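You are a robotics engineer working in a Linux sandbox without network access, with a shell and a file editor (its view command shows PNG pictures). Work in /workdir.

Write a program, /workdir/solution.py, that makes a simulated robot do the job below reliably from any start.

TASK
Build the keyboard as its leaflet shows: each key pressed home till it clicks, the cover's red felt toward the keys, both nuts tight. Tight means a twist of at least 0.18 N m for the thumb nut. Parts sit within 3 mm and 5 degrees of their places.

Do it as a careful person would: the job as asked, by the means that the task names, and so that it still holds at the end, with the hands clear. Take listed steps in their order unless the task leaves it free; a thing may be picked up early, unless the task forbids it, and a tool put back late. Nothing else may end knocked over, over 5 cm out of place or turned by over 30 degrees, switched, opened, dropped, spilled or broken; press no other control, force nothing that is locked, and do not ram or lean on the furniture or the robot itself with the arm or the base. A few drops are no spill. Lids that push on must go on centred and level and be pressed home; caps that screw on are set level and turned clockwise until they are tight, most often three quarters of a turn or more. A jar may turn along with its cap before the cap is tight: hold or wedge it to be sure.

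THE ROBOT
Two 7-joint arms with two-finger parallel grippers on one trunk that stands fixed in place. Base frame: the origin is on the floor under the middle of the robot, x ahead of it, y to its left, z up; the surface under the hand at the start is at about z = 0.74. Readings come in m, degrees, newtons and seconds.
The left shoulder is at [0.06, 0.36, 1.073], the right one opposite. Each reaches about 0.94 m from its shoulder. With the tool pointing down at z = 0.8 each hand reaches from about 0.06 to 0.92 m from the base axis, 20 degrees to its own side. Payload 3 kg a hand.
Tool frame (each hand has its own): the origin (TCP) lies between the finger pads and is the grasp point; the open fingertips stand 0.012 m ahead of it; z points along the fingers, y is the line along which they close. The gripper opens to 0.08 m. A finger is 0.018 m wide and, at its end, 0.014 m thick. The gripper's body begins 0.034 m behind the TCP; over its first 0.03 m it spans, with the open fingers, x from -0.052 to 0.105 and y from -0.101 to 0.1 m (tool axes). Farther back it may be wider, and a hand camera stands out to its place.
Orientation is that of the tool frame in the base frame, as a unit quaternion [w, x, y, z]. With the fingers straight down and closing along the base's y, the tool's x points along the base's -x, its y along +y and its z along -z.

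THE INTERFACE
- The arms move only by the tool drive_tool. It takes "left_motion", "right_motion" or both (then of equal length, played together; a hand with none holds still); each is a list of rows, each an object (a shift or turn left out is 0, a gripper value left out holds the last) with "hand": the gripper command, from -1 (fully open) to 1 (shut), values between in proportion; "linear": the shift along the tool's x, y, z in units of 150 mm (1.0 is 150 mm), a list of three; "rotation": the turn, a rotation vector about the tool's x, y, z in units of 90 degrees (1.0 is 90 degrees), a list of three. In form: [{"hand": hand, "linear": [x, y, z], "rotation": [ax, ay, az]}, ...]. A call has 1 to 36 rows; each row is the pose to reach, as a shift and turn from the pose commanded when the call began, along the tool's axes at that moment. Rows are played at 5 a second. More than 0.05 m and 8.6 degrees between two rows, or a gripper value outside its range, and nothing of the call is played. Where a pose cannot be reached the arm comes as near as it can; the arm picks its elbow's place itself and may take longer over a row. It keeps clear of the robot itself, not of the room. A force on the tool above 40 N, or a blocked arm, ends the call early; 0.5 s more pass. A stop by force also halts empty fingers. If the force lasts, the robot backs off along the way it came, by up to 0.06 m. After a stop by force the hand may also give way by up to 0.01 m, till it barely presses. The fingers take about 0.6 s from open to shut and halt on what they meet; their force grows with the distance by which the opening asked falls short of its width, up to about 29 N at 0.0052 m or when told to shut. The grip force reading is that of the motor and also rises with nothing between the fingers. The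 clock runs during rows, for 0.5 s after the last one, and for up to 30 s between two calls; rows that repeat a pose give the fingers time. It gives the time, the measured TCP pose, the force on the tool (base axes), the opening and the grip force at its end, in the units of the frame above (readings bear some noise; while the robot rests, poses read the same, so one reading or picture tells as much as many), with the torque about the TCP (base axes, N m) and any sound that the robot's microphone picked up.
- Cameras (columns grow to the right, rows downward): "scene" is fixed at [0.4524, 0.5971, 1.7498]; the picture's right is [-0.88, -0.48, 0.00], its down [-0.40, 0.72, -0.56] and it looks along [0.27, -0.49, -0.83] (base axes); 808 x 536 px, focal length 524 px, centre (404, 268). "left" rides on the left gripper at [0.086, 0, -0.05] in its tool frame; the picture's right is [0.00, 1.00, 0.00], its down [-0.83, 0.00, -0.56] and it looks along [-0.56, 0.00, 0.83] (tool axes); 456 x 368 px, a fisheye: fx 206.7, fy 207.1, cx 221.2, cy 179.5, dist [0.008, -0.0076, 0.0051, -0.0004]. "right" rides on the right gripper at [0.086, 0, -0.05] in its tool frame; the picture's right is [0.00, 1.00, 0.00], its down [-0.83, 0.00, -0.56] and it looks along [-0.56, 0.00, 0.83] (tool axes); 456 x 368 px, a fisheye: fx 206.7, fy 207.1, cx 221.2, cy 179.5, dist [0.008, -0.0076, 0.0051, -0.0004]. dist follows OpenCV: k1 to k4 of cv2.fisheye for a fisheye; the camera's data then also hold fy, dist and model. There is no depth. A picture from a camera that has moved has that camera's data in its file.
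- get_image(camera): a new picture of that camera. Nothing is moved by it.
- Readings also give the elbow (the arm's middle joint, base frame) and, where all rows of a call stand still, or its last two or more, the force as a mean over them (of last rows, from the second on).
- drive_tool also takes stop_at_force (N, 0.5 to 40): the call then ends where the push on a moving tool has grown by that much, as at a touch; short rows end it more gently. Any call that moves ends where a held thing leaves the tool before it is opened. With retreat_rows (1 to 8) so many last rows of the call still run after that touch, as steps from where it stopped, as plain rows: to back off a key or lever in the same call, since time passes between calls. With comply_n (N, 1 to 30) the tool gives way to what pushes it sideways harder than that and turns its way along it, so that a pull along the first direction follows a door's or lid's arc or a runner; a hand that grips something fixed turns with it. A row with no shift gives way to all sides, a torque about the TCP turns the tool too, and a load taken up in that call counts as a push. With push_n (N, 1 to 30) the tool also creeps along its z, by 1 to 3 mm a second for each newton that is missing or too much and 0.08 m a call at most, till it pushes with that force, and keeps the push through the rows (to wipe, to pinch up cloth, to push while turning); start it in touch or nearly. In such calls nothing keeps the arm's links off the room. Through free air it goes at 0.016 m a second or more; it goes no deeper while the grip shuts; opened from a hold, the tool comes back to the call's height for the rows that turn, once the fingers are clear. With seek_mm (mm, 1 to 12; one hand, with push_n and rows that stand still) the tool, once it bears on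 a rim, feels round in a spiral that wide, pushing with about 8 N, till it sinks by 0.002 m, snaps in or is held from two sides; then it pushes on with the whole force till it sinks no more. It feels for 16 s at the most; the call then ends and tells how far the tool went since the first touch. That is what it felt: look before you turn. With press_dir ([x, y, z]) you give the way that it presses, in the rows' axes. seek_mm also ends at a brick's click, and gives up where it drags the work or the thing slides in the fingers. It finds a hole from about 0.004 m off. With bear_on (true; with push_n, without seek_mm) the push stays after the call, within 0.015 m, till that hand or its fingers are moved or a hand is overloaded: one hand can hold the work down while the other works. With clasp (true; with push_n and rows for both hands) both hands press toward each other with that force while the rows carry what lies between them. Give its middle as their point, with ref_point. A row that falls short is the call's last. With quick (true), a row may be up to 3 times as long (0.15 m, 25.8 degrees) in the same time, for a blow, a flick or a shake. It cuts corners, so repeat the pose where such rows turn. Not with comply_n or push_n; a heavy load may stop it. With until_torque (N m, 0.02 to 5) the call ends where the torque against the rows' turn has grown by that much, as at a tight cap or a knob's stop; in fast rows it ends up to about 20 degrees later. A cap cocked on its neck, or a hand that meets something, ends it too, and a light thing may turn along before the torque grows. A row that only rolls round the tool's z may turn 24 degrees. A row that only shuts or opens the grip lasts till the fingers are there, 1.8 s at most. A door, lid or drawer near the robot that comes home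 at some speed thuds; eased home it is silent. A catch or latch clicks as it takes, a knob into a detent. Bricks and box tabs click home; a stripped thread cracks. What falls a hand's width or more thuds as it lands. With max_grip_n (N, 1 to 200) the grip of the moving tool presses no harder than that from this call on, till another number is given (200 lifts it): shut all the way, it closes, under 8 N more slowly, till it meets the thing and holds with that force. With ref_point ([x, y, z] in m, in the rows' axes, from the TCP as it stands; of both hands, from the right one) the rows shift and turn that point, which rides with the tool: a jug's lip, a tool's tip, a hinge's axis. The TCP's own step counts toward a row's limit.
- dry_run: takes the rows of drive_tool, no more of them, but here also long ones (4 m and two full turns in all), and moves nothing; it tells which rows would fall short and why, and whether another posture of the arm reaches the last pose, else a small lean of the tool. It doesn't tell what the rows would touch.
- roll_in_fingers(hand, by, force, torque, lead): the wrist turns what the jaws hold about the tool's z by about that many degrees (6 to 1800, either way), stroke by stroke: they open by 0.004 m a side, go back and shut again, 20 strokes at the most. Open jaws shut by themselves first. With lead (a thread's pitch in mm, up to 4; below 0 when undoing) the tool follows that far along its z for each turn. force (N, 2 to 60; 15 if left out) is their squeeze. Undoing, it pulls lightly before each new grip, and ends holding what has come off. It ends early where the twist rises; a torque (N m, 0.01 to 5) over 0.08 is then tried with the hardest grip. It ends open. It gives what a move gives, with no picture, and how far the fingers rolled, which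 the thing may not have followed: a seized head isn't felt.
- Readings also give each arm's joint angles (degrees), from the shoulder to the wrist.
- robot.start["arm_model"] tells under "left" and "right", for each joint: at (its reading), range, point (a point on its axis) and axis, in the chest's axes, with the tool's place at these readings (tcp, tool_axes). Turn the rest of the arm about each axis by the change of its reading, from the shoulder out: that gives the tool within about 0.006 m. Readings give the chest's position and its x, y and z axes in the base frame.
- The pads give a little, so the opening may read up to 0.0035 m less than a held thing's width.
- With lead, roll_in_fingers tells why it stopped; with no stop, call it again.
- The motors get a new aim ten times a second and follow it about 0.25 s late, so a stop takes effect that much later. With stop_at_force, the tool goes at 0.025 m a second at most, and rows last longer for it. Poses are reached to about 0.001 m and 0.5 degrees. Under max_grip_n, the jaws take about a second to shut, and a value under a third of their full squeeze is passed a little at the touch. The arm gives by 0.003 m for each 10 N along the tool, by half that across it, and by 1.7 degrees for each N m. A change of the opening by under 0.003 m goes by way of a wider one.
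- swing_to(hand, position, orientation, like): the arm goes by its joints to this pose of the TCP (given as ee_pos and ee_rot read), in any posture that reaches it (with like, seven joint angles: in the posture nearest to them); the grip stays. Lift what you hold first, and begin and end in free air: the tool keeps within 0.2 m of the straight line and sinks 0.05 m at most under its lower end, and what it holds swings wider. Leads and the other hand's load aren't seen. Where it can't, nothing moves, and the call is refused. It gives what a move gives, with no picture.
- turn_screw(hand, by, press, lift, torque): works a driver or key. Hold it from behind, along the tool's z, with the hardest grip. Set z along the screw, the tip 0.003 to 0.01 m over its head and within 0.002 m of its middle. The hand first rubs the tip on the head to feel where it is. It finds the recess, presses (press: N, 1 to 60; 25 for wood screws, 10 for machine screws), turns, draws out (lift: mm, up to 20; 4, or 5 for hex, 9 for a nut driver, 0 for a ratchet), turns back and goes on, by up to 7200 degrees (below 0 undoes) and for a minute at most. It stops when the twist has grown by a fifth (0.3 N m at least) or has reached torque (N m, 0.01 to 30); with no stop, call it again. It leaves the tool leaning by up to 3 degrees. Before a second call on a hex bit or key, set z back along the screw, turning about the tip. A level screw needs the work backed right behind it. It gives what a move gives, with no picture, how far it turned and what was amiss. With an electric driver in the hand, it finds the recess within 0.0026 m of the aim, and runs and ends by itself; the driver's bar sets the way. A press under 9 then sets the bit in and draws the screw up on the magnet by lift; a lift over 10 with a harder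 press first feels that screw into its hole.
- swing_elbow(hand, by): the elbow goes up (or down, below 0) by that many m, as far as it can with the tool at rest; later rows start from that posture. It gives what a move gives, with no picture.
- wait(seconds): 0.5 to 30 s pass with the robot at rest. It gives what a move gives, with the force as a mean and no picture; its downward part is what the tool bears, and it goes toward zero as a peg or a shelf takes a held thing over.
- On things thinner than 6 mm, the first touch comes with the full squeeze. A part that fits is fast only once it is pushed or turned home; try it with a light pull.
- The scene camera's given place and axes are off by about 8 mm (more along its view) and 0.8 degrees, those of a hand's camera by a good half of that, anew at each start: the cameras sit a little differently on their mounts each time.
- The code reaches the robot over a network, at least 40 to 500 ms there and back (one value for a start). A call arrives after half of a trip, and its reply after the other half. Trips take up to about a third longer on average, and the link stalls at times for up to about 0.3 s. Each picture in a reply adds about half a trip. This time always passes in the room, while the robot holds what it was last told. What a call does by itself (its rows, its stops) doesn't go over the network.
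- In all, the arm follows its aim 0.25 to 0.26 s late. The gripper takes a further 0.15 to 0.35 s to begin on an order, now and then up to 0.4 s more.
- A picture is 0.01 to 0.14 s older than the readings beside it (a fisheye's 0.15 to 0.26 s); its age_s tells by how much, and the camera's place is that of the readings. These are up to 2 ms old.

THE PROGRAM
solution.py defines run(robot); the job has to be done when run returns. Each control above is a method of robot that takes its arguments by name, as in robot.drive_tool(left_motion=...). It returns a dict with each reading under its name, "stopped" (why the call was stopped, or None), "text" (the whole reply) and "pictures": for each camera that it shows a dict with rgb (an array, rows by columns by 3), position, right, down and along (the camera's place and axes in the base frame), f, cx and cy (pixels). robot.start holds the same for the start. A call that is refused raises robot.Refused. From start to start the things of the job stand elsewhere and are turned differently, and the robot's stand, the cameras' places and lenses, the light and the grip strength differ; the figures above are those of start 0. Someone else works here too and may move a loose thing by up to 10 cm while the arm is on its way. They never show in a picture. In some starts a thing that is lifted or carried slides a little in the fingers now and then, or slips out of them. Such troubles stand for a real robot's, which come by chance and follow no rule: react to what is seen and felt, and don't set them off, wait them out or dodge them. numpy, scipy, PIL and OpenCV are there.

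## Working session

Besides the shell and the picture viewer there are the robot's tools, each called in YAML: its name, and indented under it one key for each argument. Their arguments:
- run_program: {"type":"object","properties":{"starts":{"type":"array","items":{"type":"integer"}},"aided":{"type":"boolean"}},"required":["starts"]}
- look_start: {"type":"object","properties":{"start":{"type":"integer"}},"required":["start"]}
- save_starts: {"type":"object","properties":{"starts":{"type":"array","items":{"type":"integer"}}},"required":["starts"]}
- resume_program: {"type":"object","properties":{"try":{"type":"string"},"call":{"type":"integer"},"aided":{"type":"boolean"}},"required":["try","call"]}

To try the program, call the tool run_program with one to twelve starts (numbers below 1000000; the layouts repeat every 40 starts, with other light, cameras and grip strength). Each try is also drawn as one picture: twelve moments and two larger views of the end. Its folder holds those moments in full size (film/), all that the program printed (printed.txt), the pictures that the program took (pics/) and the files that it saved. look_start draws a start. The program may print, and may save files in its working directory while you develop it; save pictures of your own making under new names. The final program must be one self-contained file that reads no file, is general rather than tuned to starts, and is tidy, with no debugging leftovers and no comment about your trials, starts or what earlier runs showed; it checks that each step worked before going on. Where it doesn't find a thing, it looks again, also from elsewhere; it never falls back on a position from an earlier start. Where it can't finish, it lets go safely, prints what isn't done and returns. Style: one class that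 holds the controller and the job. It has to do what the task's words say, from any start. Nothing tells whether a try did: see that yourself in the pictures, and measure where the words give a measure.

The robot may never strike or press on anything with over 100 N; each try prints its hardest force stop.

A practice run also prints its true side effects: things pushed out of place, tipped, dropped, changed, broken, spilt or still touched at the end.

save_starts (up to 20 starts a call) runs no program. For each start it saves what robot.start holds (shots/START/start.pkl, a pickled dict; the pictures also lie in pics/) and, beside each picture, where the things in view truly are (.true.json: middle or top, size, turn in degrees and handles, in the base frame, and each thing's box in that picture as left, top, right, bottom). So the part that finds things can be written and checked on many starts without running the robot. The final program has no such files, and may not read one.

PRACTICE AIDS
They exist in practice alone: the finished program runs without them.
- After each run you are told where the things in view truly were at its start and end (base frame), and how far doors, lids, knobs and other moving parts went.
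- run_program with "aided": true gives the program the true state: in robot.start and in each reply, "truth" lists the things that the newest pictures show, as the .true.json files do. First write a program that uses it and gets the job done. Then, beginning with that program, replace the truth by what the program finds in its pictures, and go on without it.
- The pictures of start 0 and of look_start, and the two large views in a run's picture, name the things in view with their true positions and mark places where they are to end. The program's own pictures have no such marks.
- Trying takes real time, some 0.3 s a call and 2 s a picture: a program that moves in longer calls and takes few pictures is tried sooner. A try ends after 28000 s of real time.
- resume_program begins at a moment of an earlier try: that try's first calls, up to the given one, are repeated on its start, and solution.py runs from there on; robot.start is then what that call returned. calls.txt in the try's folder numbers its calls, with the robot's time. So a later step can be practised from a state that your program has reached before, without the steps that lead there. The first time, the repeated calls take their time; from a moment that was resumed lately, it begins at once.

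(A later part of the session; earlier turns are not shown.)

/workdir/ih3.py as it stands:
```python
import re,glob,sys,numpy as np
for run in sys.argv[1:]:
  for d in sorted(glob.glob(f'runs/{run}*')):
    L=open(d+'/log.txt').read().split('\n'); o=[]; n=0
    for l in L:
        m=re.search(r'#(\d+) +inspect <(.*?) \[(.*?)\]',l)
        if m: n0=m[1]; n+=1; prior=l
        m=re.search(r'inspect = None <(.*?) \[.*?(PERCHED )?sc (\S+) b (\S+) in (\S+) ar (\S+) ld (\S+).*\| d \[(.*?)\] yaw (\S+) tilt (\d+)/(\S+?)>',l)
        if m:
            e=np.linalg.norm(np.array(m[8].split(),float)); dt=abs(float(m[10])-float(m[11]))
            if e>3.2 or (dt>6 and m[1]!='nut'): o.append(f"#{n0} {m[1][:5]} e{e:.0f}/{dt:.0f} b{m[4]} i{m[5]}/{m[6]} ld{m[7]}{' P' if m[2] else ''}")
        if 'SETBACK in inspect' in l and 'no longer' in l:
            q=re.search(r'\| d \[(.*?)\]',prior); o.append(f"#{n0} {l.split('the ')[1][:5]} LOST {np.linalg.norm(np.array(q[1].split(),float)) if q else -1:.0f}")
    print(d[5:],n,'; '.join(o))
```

run_program:
  starts: [10,13,28,7,12,14,15,16,17,19]
  aided: true

```text
start 10: the program ran to its end; ended at 3123 s after 1563 calls; force stops 0; side effects: none; picture: runs/021_start10/film.png
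truly, at the start (base frame, m): hinge cover middle [0.659, -0.247, 0.757], turned -175.0 degrees; white piano key middle [0.748, 0.488, 0.755], turned 35.0 degrees; white piano key middle [0.598, 0.248, 0.761], turned -134.0 degrees; white piano key middle [0.591, 0.424, 0.761], turned -131.0 degrees; white piano key middle [0.584, 0.125, 0.761], turned 27.0 degrees; white piano key middle [0.854, 0.465, 0.758], turned -3.0 degrees; white piano key middle [0.8, 0.283, 0.761], turned -88.0 degrees; white piano key middle [0.8, 0.227, 0.761], turned -93.0 degrees; white piano key middle [0.54, 0.335, 0.759], turned -103.0 degrees; black piano key middle [0.593, -0.012, 0.767], turned -45.0 degrees; black piano key middle [0.597, -0.096, 0.767], turned 133.0 degrees; black piano key middle [0.879, 0.065, 0.767], turned -7.0 degrees; black piano key middle [0.88, -0.061, 0.767], turned -176.0 degrees; black piano key middle [0.788, -0.383, 0.755], turned 98.0 degrees; thumb nut middle [0.555, -0.327, 0.758], turned -95.0 degrees; thumb nut middle [0.813, -0.316, 0.758], turned 146.0 degrees
truly, at the end (base frame, m): hinge cover middle [0.659, -0.247, 0.757], turned -175.0 degrees; white piano key middle [0.71, 0.04, 0.775], turned -90.0 degrees; white piano key middle [0.71, 0.087, 0.775], turned -90.0 degrees; white piano key middle [0.71, -0.031, 0.775], turned -90.0 degrees; white piano key middle [0.71, 0.11, 0.775], turned -90.0 degrees; white piano key middle [0.71, -0.007, 0.775], turned -90.0 degrees; white piano key middle [0.71, 0.016, 0.775], turned -90.0 degrees; white piano key middle [0.71, 0.063, 0.775], turned -90.0 degrees; white piano key middle [0.71, -0.054, 0.775], turned -90.0 degrees; black piano key middle [0.732, 0.099, 0.781], turned -90.0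 degrees; black piano key middle [0.732, 0.028, 0.781], turned -90.0 degrees; black piano key middle [0.859, 0.074, 0.758], turned 172.0 degrees; black piano key middle [0.732, -0.019, 0.781], turned -90.0 degrees; black piano key middle [0.732, 0.075, 0.781], turned -90.0 degrees; thumb nut middle [0.555, -0.327, 0.758], turned -95.0 degrees; thumb nut middle [0.813, -0.316, 0.758], turned 146.0 degrees
Setback: a black key has been moved
Setback: the black key is no longer where it was
Setback: a black key has been moved
Setback: the black key is no longer where it was
Setback: the black key is no longer where it was
Setback: the black key is no longer where it was
Setback: the black key is no longer where it was
Setback: the black key is no longer where it was
Setback: the black key is no longer where it was
Setback: the black key is no longer where it was
Setback: the black key is no longer where it was
Setback: the black key is no longer where it was
Setback: the black key is no longer where it was
Setback: the black key is no longer where it was
Setback: the black key is no longer where it was
Setback: no way to get at the black key
Setback: no way to get at the black key
Setback: no way to get at the black key
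Setback: no way to get at the black key
Setback: no way to get at the black key
Setback: no way to get at the black key
Setback: no way to get at the black key
Setback: no way to get at the black key
Setback: no way to get at the black key
Setback: no way to get at the black key
Setback: no way to get at the black key
Setback: no way to get at the black key
Setback: no way to get at the black key
Setback: no way to get at the black key
Setback: no way to get at the black key
Setback: no way to get at the black key
Setback: no way to get at the black key
Setback: no way to get at the black key
Setback: no way to get at the black key
Setback: no way to get at the black key
Stopped: gave up on the black key. Not done: black key, cover, nut, nut.

start 13: the program ran to its end; ended at 3980 s after 1715 calls; force stops 0; side effects: none; picture: runs/021_start13/film.png
truly, at the start (base frame, m): hinge cover middle [0.659, -0.326, 0.757], turned -81.0 degrees; white piano key middle [0.721, 0.325, 0.761], turned -20.0 degrees; white piano key middle [0.595, 0.233, 0.761], turned -88.0 degrees; white piano key middle [0.504, 0.184, 0.761], turned 95.0 degrees; white piano key middle [0.515, -0.073, 0.761], turned -79.0 degrees; white piano key middle [0.613, 0.449, 0.749], turned 40.0 degrees; white piano key middle [0.784, 0.266, 0.761], turned -179.0 degrees; white piano key middle [0.486, 0.326, 0.758], turned 153.0 degrees; white piano key middle [0.502, 0.08, 0.761], turned 110.0 degrees; black piano key middle [0.818, -0.017, 0.767], turned -47.0 degrees; black piano key middle [0.836, -0.397, 0.765], turned -163.0 degrees; black piano key middle [0.808, -0.099, 0.767], turned -20.0 degrees; black piano key middle [0.476, -0.332, 0.762], turned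 131.0 degrees; black piano key middle [0.776, -0.367, 0.767], turned 143.0 degrees; thumb nut middle [0.436, -0.13, 0.746], turned -165.0 degrees; thumb nut middle [0.56, -0.402, 0.752], turned -139.0 degrees
truly, at the end (base frame, m): hinge cover middle [0.732, -0.021, 0.79], turned -89.0 degrees; white piano key middle [0.661, -0.009, 0.775], turned -89.0 degrees; white piano key middle [0.661, 0.038, 0.775], turned -89.0 degrees; white piano key middle [0.661, 0.015, 0.775], turned -89.0 degrees; white piano key middle [0.66, 0.062, 0.775], turned -89.0 degrees; white piano key middle [0.662, -0.056, 0.775], turned -90.0 degrees; white piano key middle [0.662, -0.032, 0.775], turned -89.0 degrees; white piano key middle [0.662, -0.079, 0.775], turned -89.0 degrees; white piano key middle [0.662, -0.103, 0.775], turned -89.0 degrees; black piano key middle [0.683, -0.02, 0.781], turned -89.0 degrees; black piano key middle [0.683, -0.044, 0.781], turned -89.0 degrees; black piano key middle [0.682, 0.05, 0.781], turned -89.0 degrees; black piano key middle [0.683, -0.067, 0.781], turned -89.0 degrees; black piano key middle [0.682, 0.027, 0.781], turned -89.0 degrees; thumb nut middle [0.739, 0.05, 0.801], turned -150.0 degrees; thumb nut middle [0.74, -0.09, 0.801], turned -55.0 degrees
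Setback: the fingers did not get the both-notch key squarely
Setback: a black key has been moved
Setback: the hand touched something on its way to the black key
Setback: the black key left the fingers
Setback: the hand touched something on its way to the black key
Setback: the hand touched something on its way to the black key
Setback: no way to get at the black key
Setback: no way to get at the black key
Setback: no way to get at the black key
Setback: no way to get at the black key
Setback: no way to get at the black key
Setback: no way to get at the black key
Setback: no way to get at the black key
Setback: no way to get at the black key
Setback: no way to get at the black key
Setback: no way to get at the black key
Setback: the hand touched something on its way to the black key
Setback: no way to get at the black key
Setback: no way to get at the black key
Setback: no way to get at the black key
Setback: no way to get at the black key
Setback: no way to get at the black key
Setback: no way to get at the black key
Setback: the fingers did not get the black key squarely

start 28: the program ran to its end; ended at 4418 s after 2402 calls; force stops 0; side effects: none; picture: runs/021_start28/film.png
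truly, at the start (base frame, m): hinge cover middle [0.705, -0.32, 0.757], turned -88.0 degrees; white piano key middle [0.686, 0.239, 0.761], turned -79.0 degrees; white piano key middle [0.538, 0.13, 0.759], turned -38.0 degrees; white piano key middle [0.825, 0.379, 0.751], turned 66.0 degrees; white piano key middle [0.601, 0.361, 0.75], turned -2.0 degrees; white piano key middle [0.74, 0.3, 0.761], turned -85.0 degrees; white piano key middle [0.8, 0.183, 0.761], turned -88.0 degrees; white piano key middle [0.746, 0.116, 0.761], turned 78.0 degrees; white piano key middle [0.58, -0.017, 0.761], turned -156.0 degrees; black piano key middle [0.583, -0.18, 0.767], turned 46.0 degrees; black piano key middle [0.81, -0.275, 0.767], turned -88.0 degrees; black piano key middle [0.822, -0.494, 0.755], turned 2.0 degrees; black piano key middle [0.629, -0.458, 0.763], turned -153.0 degrees; black piano key middle [0.784, -0.324, 0.767], turned -117.0 degrees; thumb nut middle [0.88, -0.106, 0.758], turned -167.0 degrees; thumb nut middle [0.542, -0.325, 0.752], turned 149.0 degrees
truly, at the end (base frame, m): hinge cover middle [0.781, -0.072, 0.79], turned -91.0 degrees; white piano key middle [0.712, 0.012, 0.775], turned -91.0 degrees; white piano key middle [0.712, -0.011, 0.775], turned -91.0 degrees; white piano key middle [0.709, -0.129, 0.775], turned -91.0 degrees; white piano key middle [0.711, -0.058, 0.775], turned -91.0 degrees; white piano key middle [0.71, -0.105, 0.775], turned -92.0 degrees; white piano key middle [0.71, -0.082, 0.775], turned -91.0 degrees; white piano key middle [0.711, -0.035, 0.775], turned -91.0 degrees; white piano key middle [0.709, -0.152, 0.775], turned -92.0 degrees; black piano key middle [0.734, 0.0, 0.781], turned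 -91.0 degrees; black piano key middle [0.732, -0.071, 0.781], turned -91.0 degrees; black piano key middle [0.732, -0.094, 0.781], turned -91.0 degrees; black piano key middle [0.733, -0.024, 0.781], turned -91.0 degrees; black piano key middle [0.731, -0.118, 0.781], turned -91.0 degrees; thumb nut middle [0.79, -0.002, 0.801], turned -163.0 degrees; thumb nut middle [0.787, -0.142, 0.801], turned -105.0 degrees
Setback: the hand touched something on its way to the nut
Setback: the right arm fell short
Setback: the left-notch key sits too deep in the fingers
Setback: a black key has been moved
Setback: the right-notch key left the fingers
Setback: the right arm was stopped on its way
Setback: a black key has been moved
Setback: the both-notch key left the fingers
Setback: the left arm was stopped on its way
Setback: a nut is missing
Setback: a nut is missing
Setback: a nut is missing
Setback: a nut is missing

start 7: the program ran to its end; ended at 2834 s after 1527 calls; force stops 0; side effects: none; picture: runs/021_start7/film.png
truly, at the start (base frame, m): hinge cover middle [0.705, -0.17, 0.757], turned -88.0 degrees; white piano key middle [0.774, 0.342, 0.761], turned -82.0 degrees; white piano key middle [0.54, 0.226, 0.759], turned -95.0 degrees; white piano key middle [0.539, 0.437, 0.759], turned 143.0 degrees; white piano key middle [0.801, 0.504, 0.754], turned -90.0 degrees; white piano key middle [0.78, 0.399, 0.761], turned 96.0 degrees; white piano key middle [0.736, 0.269, 0.761], turned 80.0 degrees; white piano key middle [0.886, 0.441, 0.761], turned -180.0 degrees; white piano key middle [0.657, 0.537, 0.756], turned -169.0 degrees; black piano key middle [0.591, 0.155, 0.767], turned -42.0 degrees; black piano key middle [0.57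, -0.009, 0.767], turned -160.0 degrees; black piano key middle [0.81, -0.17, 0.767], turned -86.0 degrees; black piano key middle [0.71, -0.32, 0.761], turned -149.0 degrees; black piano key middle [0.854, 0.021, 0.767], turned -120.0 degrees; thumb nut middle [0.881, -0.171, 0.758], turned 51.0 degrees; thumb nut middle [0.585, -0.135, 0.758], turned -168.0 degrees
truly, at the end (base frame, m): hinge cover middle [0.705, -0.17, 0.757], turned -88.0 degrees; white piano key middle [0.71, 0.161, 0.775], turned -90.0 degrees; white piano key middle [0.71, 0.067, 0.775], turned -90.0 degrees; white piano key middle [0.71, 0.114, 0.775], turned -90.0 degrees; white piano key middle [0.71, 0.09, 0.775], turned -90.0 degrees; white piano key middle [0.71, 0.043, 0.775], turned -89.0 degrees; white piano key middle [0.71, 0.137, 0.775], turned -90.0 degrees; white piano key middle [0.904, 0.44, 0.75], turned -94.0 degrees; white piano key middle [0.71, -0.004, 0.775], turned -90.0 degrees; black piano key middle [0.591, 0.155, 0.767], turned -42.0 degrees; black piano key middle [0.57, -0.009, 0.767], turned -160.0 degrees; black piano key middle [0.809, -0.171, 0.767], turned -85.0 degrees; black piano key middle [0.71, -0.32, 0.761], turned -149.0 degrees; black piano key middle [0.854, 0.021, 0.767], turned -120.0 degrees; thumb nut middle [0.883, -0.2, 0.758], turned 67.0 degrees; thumb nut middle [0.585, -0.135, 0.758], turned -168.0 degrees
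Setback: no way to get at the right-notch key
Setback: the fingers did not get the no-notch key squarely
Setback: a no-notch key has been moved
Setback: no way to get at the left-notch key
Setback: no way to get at the left-notch key
Setback: the no-notch key does not click this way round
Setback: no way to get at the left-notch key
Setback: no way to get at the left-notch key
Setback: no way to get at the left-notch key
Setback: no way to get at the left-notch key
Setback: no way to get at the left-notch key
Setback: no way to get at the left-notch key
Setback: no way to get at the left-notch key
Setback: no way to get at the left-notch key
Setback: no way to get at the left-notch key
Setback: no way to get at the left-notch key
Setback: no way to get at the left-notch key
Setback: no way to get at the left-notch key
Setback: no way to get at the left-notch key
Setback: no way to get at the left-notch key
Setback: no way to get at the left-notch key
Setback: no way to get at the left-notch key
Setback: no way to get at the left-notch key
Setback: no way to get at the left-notch key
Setback: no way to get at the left-notch key
Setback: no way to get at the left-notch key
Setback: no way to get at the left-notch key
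Setback: no way to get at the left-notch key
Setback: no way to get at the left-notch key
Setback: no way to get at the left-notch key
Setback: no way to get at the left-notch key
Setback: no way to get at the left-notch key
Setback: no way to get at the left-notch key
Setback: no way to get at the left-notch key
Setback: no way to get at the left-notch key
Setback: no way to get at the left-notch key
Stopped: gave up on the left-notch key. Not done: left-notch key, black key, black key, black key, black key, black key, cover, nut, nut.

start 12: the program ran to its end; ended at 2420 s after 1376 calls; force stops 0; side effects: none; picture: runs/021_start12/film.png
truly, at the start (base frame, m): hinge cover middle [0.655, -0.32, 0.757], turned -88.0 degrees; white piano key middle [0.745, 0.372, 0.75], turned 13.0 degrees; white piano key middle [0.543, 0.153, 0.761], turned -94.0 degrees; white piano key middle [0.735, 0.279, 0.761], turned 116.0 degrees; white piano key middle [0.498, -0.083, 0.761], turned -30.0 degrees; white piano key middle [0.605, 0.386, 0.756], turned -26.0 degrees; white piano key middle [0.75, 0.183, 0.761], turned -88.0 degrees; white piano key middle [0.802, 0.006, 0.761], turned -2.0 degrees; white piano key middle [0.575, 0.269, 0.761], turned 125.0 degrees; black piano key middle [0.737, -0.283, 0.767], turned 76.0 degrees; black piano key middle [0.797, -0.158, 0.767], turned -39.0 degrees; black piano key middle [0.832, -0.427, 0.767], turned -165.0 degrees; black piano key middle [0.504, -0.393, 0.767], turned 104.0 degrees; black piano key middle [0.781, -0.456, 0.763], turned 21.0 degrees; thumb nut middle [0.716, -0.343, 0.758], turned 127.0 degrees; thumb nut middle [0.591, -0.231, 0.758], turned -136.0 degrees
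truly, at the end (base frame, m): hinge cover middle [0.73, -0.071, 0.79], turned -90.0 degrees; white piano key middle [0.66, -0.06, 0.775], turned -90.0 degrees; white piano key middle [0.66, -0.013, 0.775], turned -90.0 degrees; white piano key middle [0.661, -0.131, 0.775], turned -89.0 degrees; white piano key middle [0.66, 0.01, 0.775], turned -90.0 degrees; white piano key middle [0.661, -0.107, 0.775], turned -90.0 degrees; white piano key middle [0.66, -0.084, 0.775], turned -90.0 degrees; white piano key middle [0.66, -0.037, 0.775], turned -89.0 degrees; white piano key middle [0.661, -0.154, 0.775], turned -90.0 degrees; black piano key middle [0.682, -0.072, 0.781], turned -90.0 degrees; black piano key middle [0.681, -0.001, 0.781], turned -90.0 degrees; black piano key middle [0.682, -0.025, 0.781], turned -89.0 degrees; black piano key middle [0.682, -0.119, 0.781], turned -89.0 degrees; black piano key middle [0.682, -0.095, 0.781], turned -90.0 degrees; thumb nut middle [0.739, -0.141, 0.801], turned 79.0 degrees; thumb nut middle [0.738, -0.001, 0.801], turned -139.0 degrees
Setback: no free way for the right hand
Setback: a black key has been moved
Setback: a black key has been moved
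Setback: no free way for the right hand
Setback: no free way for the right hand
Setback: the no-notch key does not click this way round
Setback: the fingers did not get the black key squarely
Setback: the black key is no longer where it was
Setback: the fingers did not get the black key squarely
Setback: the black key is no longer where it was
Setback: the hand touched something on its way to the black key

start 14: the program ran to its end; ended at 1852 s after 1055 calls; force stops 0; side effects: none; picture: runs/021_start14/film.png
truly, at the start (base frame, m): hinge cover middle [0.504, -0.401, 0.756], turned 108.0 degrees; white piano key middle [0.75, 0.289, 0.761], turned -92.0 degrees; white piano key middle [0.654, 0.435, 0.749], turned 62.0 degrees; white piano key middle [0.502, 0.375, 0.761], turned 172.0 degrees; white piano key middle [0.47, -0.013, 0.751], turned 22.0 degrees; white piano key middle [0.804, 0.37, 0.761], turned 55.0 degrees; white piano key middle [0.75, 0.233, 0.761], turned -88.0 degrees; white piano key middle [0.75, 0.177, 0.761], turned -93.0 degrees; white piano key middle [0.493, 0.161, 0.76], turned -99.0 degrees; black piano key middle [0.505, -0.153, 0.767], turned 97.0 degrees; black piano key middle [0.551, -0.071, 0.767], turned -24.0 degrees; black piano key middle [0.821, -0.215, 0.767], turned 21.0 degrees; black piano key middle [0.65, -0.285, 0.767], turned -77.0 degrees; black piano key middle [0.626, -0.351, 0.767], turned 124.0 degrees; thumb nut middle [0.617, -0.231, 0.758], turned 96.0 degrees; thumb nut middle [0.792, -0.098, 0.758], turned 2.0 degrees
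truly, at the end (base frame, m): hinge cover middle [0.73, -0.024, 0.79], turned -90.0 degrees; white piano key middle [0.66, 0.06, 0.775], turned -90.0 degrees; white piano key middle [0.659, -0.058, 0.775], turned -90.0 degrees; white piano key middle [0.659, -0.081, 0.775], turned -91.0 degrees; white piano key middle [0.66, -0.011, 0.775], turned -90.0 degrees; white piano key middle [0.66, -0.034, 0.775], turned -90.0 degrees; white piano key middle [0.66, 0.036, 0.775], turned -90.0 degrees; white piano key middle [0.66, 0.013, 0.775], turned -90.0 degrees; white piano key middle [0.659, -0.105, 0.775], turned -90.0 degrees; black piano key middle [0.681, -0.023, 0.781], turned -90.0 degrees; black piano key middle [0.682, 0.048, 0.781], turned -90.0 degrees; black piano key middle [0.681, -0.07, 0.781], turned -90.0 degrees; black piano key middle [0.682, 0.024, 0.781], turned -91.0 degrees; black piano key middle [0.681, -0.046, 0.781], turned -90.0 degrees; thumb nut middle [0.737, -0.093, 0.801], turned 56.0 degrees; thumb nut middle [0.738, 0.047, 0.801], turned -12.0 degrees
Setback: the right-notch key has been moved

start 15: the program ran to its end; ended at 2030 s after 1117 calls; force stops 0; side effects: none; picture: runs/021_start15/film.png
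truly, at the start (base frame, m): hinge cover middle [0.601, -0.353, 0.757], turned -97.0 degrees; white piano key middle [0.579, 0.444, 0.749], turned 49.0 degrees; white piano key middle [0.538, 0.302, 0.761], turned -88.0 degrees; white piano key middle [0.538, 0.222, 0.761], turned 91.0 degrees; white piano key middle [0.477, 0.123, 0.757], turned 130.0 degrees; white piano key middle [0.812, 0.065, 0.761], turned -23.0 degrees; white piano key middle [0.798, 0.267, 0.761], turned -129.0 degrees; white piano key middle [0.803, 0.414, 0.757], turned 32.0 degrees; white piano key middle [0.68, 0.44, 0.756], turned -8.0 degrees; black piano key middle [0.562, -0.165, 0.767], turned -62.0 degrees; black piano key middle [0.532, -0.071, 0.767], turned 92.0 degrees; black piano key middle [0.494, -0.314, 0.765], turned 59.0 degrees; black piano key middle [0.475, -0.242, 0.762], turned 122.0 degrees; black piano key middle [0.678, -0.289, 0.767], turned -36.0 degrees; thumb nut middle [0.628, -0.195, 0.758], turned -157.0 degrees; thumb nut middle [0.412, -0.099, 0.746], turned 116.0 degrees
truly, at the end (base frame, m): hinge cover middle [0.73, -0.022, 0.79], turned -90.0 degrees; white piano key middle [0.66, -0.01, 0.775], turned -90.0 degrees; white piano key middle [0.66, -0.057, 0.775], turned -90.0 degrees; white piano key middle [0.66, 0.013, 0.775], turned -90.0 degrees; white piano key middle [0.66, 0.06, 0.775], turned -90.0 degrees; white piano key middle [0.66, 0.037, 0.775], turned -90.0 degrees; white piano key middle [0.66, -0.034, 0.775], turned -90.0 degrees; white piano key middle [0.66, -0.081, 0.775], turned -90.0 degrees; white piano key middle [0.66, -0.104, 0.775], turned -90.0 degrees; black piano key middle [0.681, -0.022, 0.781], turned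 -90.0 degrees; black piano key middle [0.682, 0.048, 0.781], turned -90.0 degrees; black piano key middle [0.681, -0.046, 0.781], turned -90.0 degrees; black piano key middle [0.681, 0.025, 0.781], turned -90.0 degrees; black piano key middle [0.681, -0.069, 0.781], turned -91.0 degrees; thumb nut middle [0.738, 0.048, 0.801], turned -31.0 degrees; thumb nut middle [0.738, -0.092, 0.801], turned 53.0 degrees
Setback: the hand touched something on its way to the left-notch key
Setback: the no-notch key does not click this way round

start 16: the program ran to its end; ended at 2037 s after 1073 calls; force stops 0; side effects: none; picture: runs/021_start16/film.png
truly, at the start (base frame, m): hinge cover middle [0.705, -0.27, 0.757], turned -88.0 degrees; white piano key middle [0.8, 0.289, 0.761], turned -92.0 degrees; white piano key middle [0.533, 0.194, 0.749], turned -176.0 degrees; white piano key middle [0.669, 0.367, 0.761], turned 106.0 degrees; white piano key middle [0.604, 0.048, 0.761], turned 169.0 degrees; white piano key middle [0.851, 0.403, 0.758], turned 57.0 degrees; white piano key middle [0.814, 0.193, 0.761], turned -102.0 degrees; white piano key middle [0.615, 0.21, 0.761], turned 42.0 degrees; white piano key middle [0.713, 0.223, 0.761], turned 178.0 degrees; black piano key middle [0.547, -0.268, 0.766], turned -116.0 degrees; black piano key middle [0.587, -0.373, 0.767], turned 83.0 degrees; black piano key middle [0.883, -0.258, 0.767], turned 171.0 degrees; black piano key middle [0.816, -0.405, 0.763], turned -47.0 degrees; black piano key middle [0.716, -0.424, 0.755], turned 128.0 degrees; thumb nut middle [0.863, -0.187, 0.758], turned -41.0 degrees; thumb nut middle [0.56, -0.157, 0.758], turned -171.0 degrees
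truly, at the end (base frame, m): hinge cover middle [0.781, -0.025, 0.79], turned -90.0 degrees; white piano key middle [0.711, -0.013, 0.775], turned -90.0 degrees; white piano key middle [0.711, -0.037, 0.775], turned -90.0 degrees; white piano key middle [0.711, -0.084, 0.775], turned -90.0 degrees; white piano key middle [0.712, 0.057, 0.775], turned -90.0 degrees; white piano key middle [0.711, -0.06, 0.775], turned -90.0 degrees; white piano key middle [0.711, 0.034, 0.775], turned -90.0 degrees; white piano key middle [0.711, 0.01, 0.775], turned -90.0 degrees; white piano key middle [0.711, -0.107, 0.775], turned -90.0 degrees; black piano key middle [0.733, -0.025, 0.781], turned -90.0 degrees; black piano key middle [0.733, -0.072, 0.781], turned -90.0 degrees; black piano key middle [0.733, 0.046, 0.781], turned -90.0 degrees; black piano key middle [0.733, 0.022, 0.781], turned -90.0 degrees; black piano key middle [0.733, -0.048, 0.781], turned -90.0 degrees; thumb nut middle [0.789, -0.095, 0.801], turned -34.0 degrees; thumb nut middle [0.79, 0.045, 0.801], turned -143.0 degrees

start 17: the program ran to its end; ended at 2329 s after 1213 calls; force stops 0; side effects: none; picture: runs/021_start17/film.png
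truly, at the start (base frame, m): hinge cover middle [0.655, -0.17, 0.757], turned -88.0 degrees; white piano key middle [0.535, 0.517, 0.756], turned 113.0 degrees; white piano key middle [0.595, 0.333, 0.761], turned -88.0 degrees; white piano key middle [0.718, 0.423, 0.761], turned -90.0 degrees; white piano key middle [0.465, 0.233, 0.757], turned 79.0 degrees; white piano key middle [0.718, 0.505, 0.758], turned 43.0 degrees; white piano key middle [0.75, 0.333, 0.761], turned -88.0 degrees; white piano key middle [0.796, 0.224, 0.761], turned 175.0 degrees; white piano key middle [0.49, 0.352, 0.751], turned -1.0 degrees; black piano key middle [0.54, -0.025, 0.767], turned 134.0 degrees; black piano key middle [0.481, -0.235, 0.762], turned 134.0 degrees; black piano key middle [0.571, 0.081, 0.767], turned 4.0 degrees; black piano key middle [0.565, -0.25, 0.767], turned 63.0 degrees; black piano key middle [0.732, -0.304, 0.755], turned -88.0 degrees; thumb nut middle [0.753, -0.223, 0.758], turned 10.0 degrees; thumb nut middle [0.543, -0.343, 0.746], turned -62.0 degrees
truly, at the end (base frame, m): hinge cover middle [0.729, 0.076, 0.79], turned -90.0 degrees; white piano key middle [0.659, 0.09, 0.775], turned -91.0 degrees; white piano key middle [0.659, 0.137, 0.775], turned -90.0 degrees; white piano key middle [0.658, 0.019, 0.775], turned -91.0 degrees; white piano key middle [0.659, 0.16, 0.775], turned -90.0 degrees; white piano key middle [0.658, 0.043, 0.775], turned -91.0 degrees; white piano key middle [0.658, 0.066, 0.775], turned -90.0 degrees; white piano key middle [0.659, 0.113, 0.775], turned -91.0 degrees; white piano key middle [0.657, -0.004, 0.775], turned -90.0 degrees; black piano key middle [0.68, 0.078, 0.781], turned -90.0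 degrees; black piano key middle [0.68, 0.125, 0.781], turned -91.0 degrees; black piano key middle [0.681, 0.148, 0.781], turned -91.0 degrees; black piano key middle [0.679, 0.031, 0.781], turned -91.0 degrees; black piano key middle [0.68, 0.054, 0.781], turned -90.0 degrees; thumb nut middle [0.737, 0.147, 0.801], turned -61.0 degrees; thumb nut middle [0.736, 0.007, 0.801], turned 167.0 degrees
Setback: a left-notch key has been moved
Setback: the no-notch key does not click this way round

start 19: the program ran to its end; ended at 1918 s after 1120 calls; force stops 0; side effects: none; picture: runs/021_start19/film.png
truly, at the start (base frame, m): hinge cover middle [0.569, -0.318, 0.757], turned -170.0 degrees; white piano key middle [0.75, 0.339, 0.761], turned -92.0 degrees; white piano key middle [0.71, 0.432, 0.761], turned 39.0 degrees; white piano key middle [0.475, 0.279, 0.749], turned 11.0 degrees; white piano key middle [0.665, 0.224, 0.761], turned -85.0 degrees; white piano key middle [0.526, 0.466, 0.75], turned -7.0 degrees; white piano key middle [0.75, 0.283, 0.761], turned -88.0 degrees; white piano key middle [0.631, 0.403, 0.761], turned 5.0 degrees; white piano key middle [0.535, 0.107, 0.761], turned -34.0 degrees; black piano key middle [0.547, -0.059, 0.767], turned -18.0 degrees; black piano key middle [0.815, -0.054, 0.767], turned -31.0 degrees; black piano key middle [0.738, -0.245, 0.767], turned 5.0 degrees; black piano key middle [0.772, -0.4, 0.755], turned 42.0 degrees; black piano key middle [0.471, -0.168, 0.751], turned -166.0 degrees; thumb nut middle [0.743, -0.321, 0.758], turned 69.0 degrees; thumb nut middle [0.577, -0.216, 0.758], turned -175.0 degrees
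truly, at the end (base frame, m): hinge cover middle [0.731, 0.029, 0.79], turned -89.0 degrees; white piano key middle [0.661, 0.04, 0.775], turned -89.0 degrees; white piano key middle [0.661, 0.017, 0.775], turned -90.0 degrees; white piano key middle [0.66, 0.064, 0.775], turned -89.0 degrees; white piano key middle [0.66, 0.111, 0.775], turned -89.0 degrees; white piano key middle [0.661, -0.007, 0.775], turned -89.0 degrees; white piano key middle [0.66, 0.087, 0.775], turned -89.0 degrees; white piano key middle [0.661, -0.03, 0.775], turned -89.0 degrees; white piano key middle [0.662, -0.054, 0.775], turned -89.0 degrees; black piano key middle [0.682, 0.099, 0.781], turned -90.0 degrees; black piano key middle [0.682, 0.029, 0.781], turned -89.0 degrees; black piano key middle [0.683, -0.018, 0.781], turned -89.0 degrees; black piano key middle [0.683, 0.005, 0.781], turned -89.0 degrees; black piano key middle [0.682, 0.076, 0.781], turned -89.0 degrees; thumb nut middle [0.74, -0.041, 0.801], turned 65.0 degrees; thumb nut middle [0.738, 0.099, 0.801], turned -123.0 degrees
Setback: the no-notch key does not click this way round
```

```bash
cd /workdir; python ih3.py 021 2>&1 | tail -70; cat lg
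```

```text
021_start10 69 #80 cover LOST 335; #113 black e147/62 b0.35 i0.64/0.28 ld0.03; #216 black e9/180 b0.53 i0.61/0.18 ld0.01; #670 black LOST 26; #765 black LOST 4; #784 black LOST 5; #805 black LOST 2; #829 black LOST 4; #855 black LOST 9; #867 black LOST 1; #890 black LOST 3; #911 black LOST 1; #932 black LOST 10; #948 black LOST 10; #965 black LOST 4; #991 black LOST 5; #1017 black LOST 0; #1039 black LOST 1; #1062 black LOST 3; #1088 black LOST 10
021_start12 33 #80 black e464/3 b0.40 i0.32/0.14 ld0.03; #744 black e316/0 b0.36 i0.20/0.02 ld0.02; #828 black LOST 316; #844 black LOST 96; #856 black LOST 89; #942 black LOST 23
021_start13 56 #80 right e2/154 b0.82 i0.97/0.00 ld0.13; #97 black e470/0 b0.32 i0.47/0.10 ld0.03; #558 black LOST 520; #571 black LOST 293; #1294 black e10/0 b0.45 i0.76/0.14 ld0.08
021_start14 22 #80 cover e5/10 b0.38 i0.91/0.09 ld0.12
021_start15 20 
021_start16 21 
021_start17 22 
021_start19 22 
021_start28 43 #88 nut i LOST 3; #159 nut i LOST 214; #285 nut i LOST 4; #313 nut i LOST 168; #727 black e537/113 b0.45 i0.34/0.07 ld0.00; #747 nut i LOST 543; #759 nut i LOST 582; #842 nut i LOST 600; #965 black LOST 494; #981 black LOST 481; #989 nut i LOST 537; #1001 black LOST 503; #1013 black LOST 452; #1025 black LOST 447
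021_start7 54 #80 no-no e5/33 b0.51 i0.95/0.10 ld0.05; #97 nut i LOST 24; #270 no-no e5/33 b0.47 i0.95/0.07 ld0.01
#!/bin/bash
# lg RUN [from_call to_call] [a]: compact log
d=runs/$1; [ -d $d ] || d=$(ls -d runs/$1* | tail -1); f=${2:-0}; t=${3:-99999}
awk -v f=$f -v t=$t -v a="$4" '{n=substr($2,2)+0} n>=f&&n<=t&&(a!=""||($3!="."&&$3!="picture"&&$3!="found")||/STOP|HEARD/)' $d/log.txt | sed -E "s/ +/ /g; s/\[ /[/g; s/ \]/]/g; s/-0\.([] ])/0\1/g; s/\.([] ])/\1/g; s/stopped in row/row/; s/the force on the tool changed.*/force/; s/\['stop_at_force'\]/sf/; s/\['quick'\]/q/" | cut -c1-${W:-170}
```

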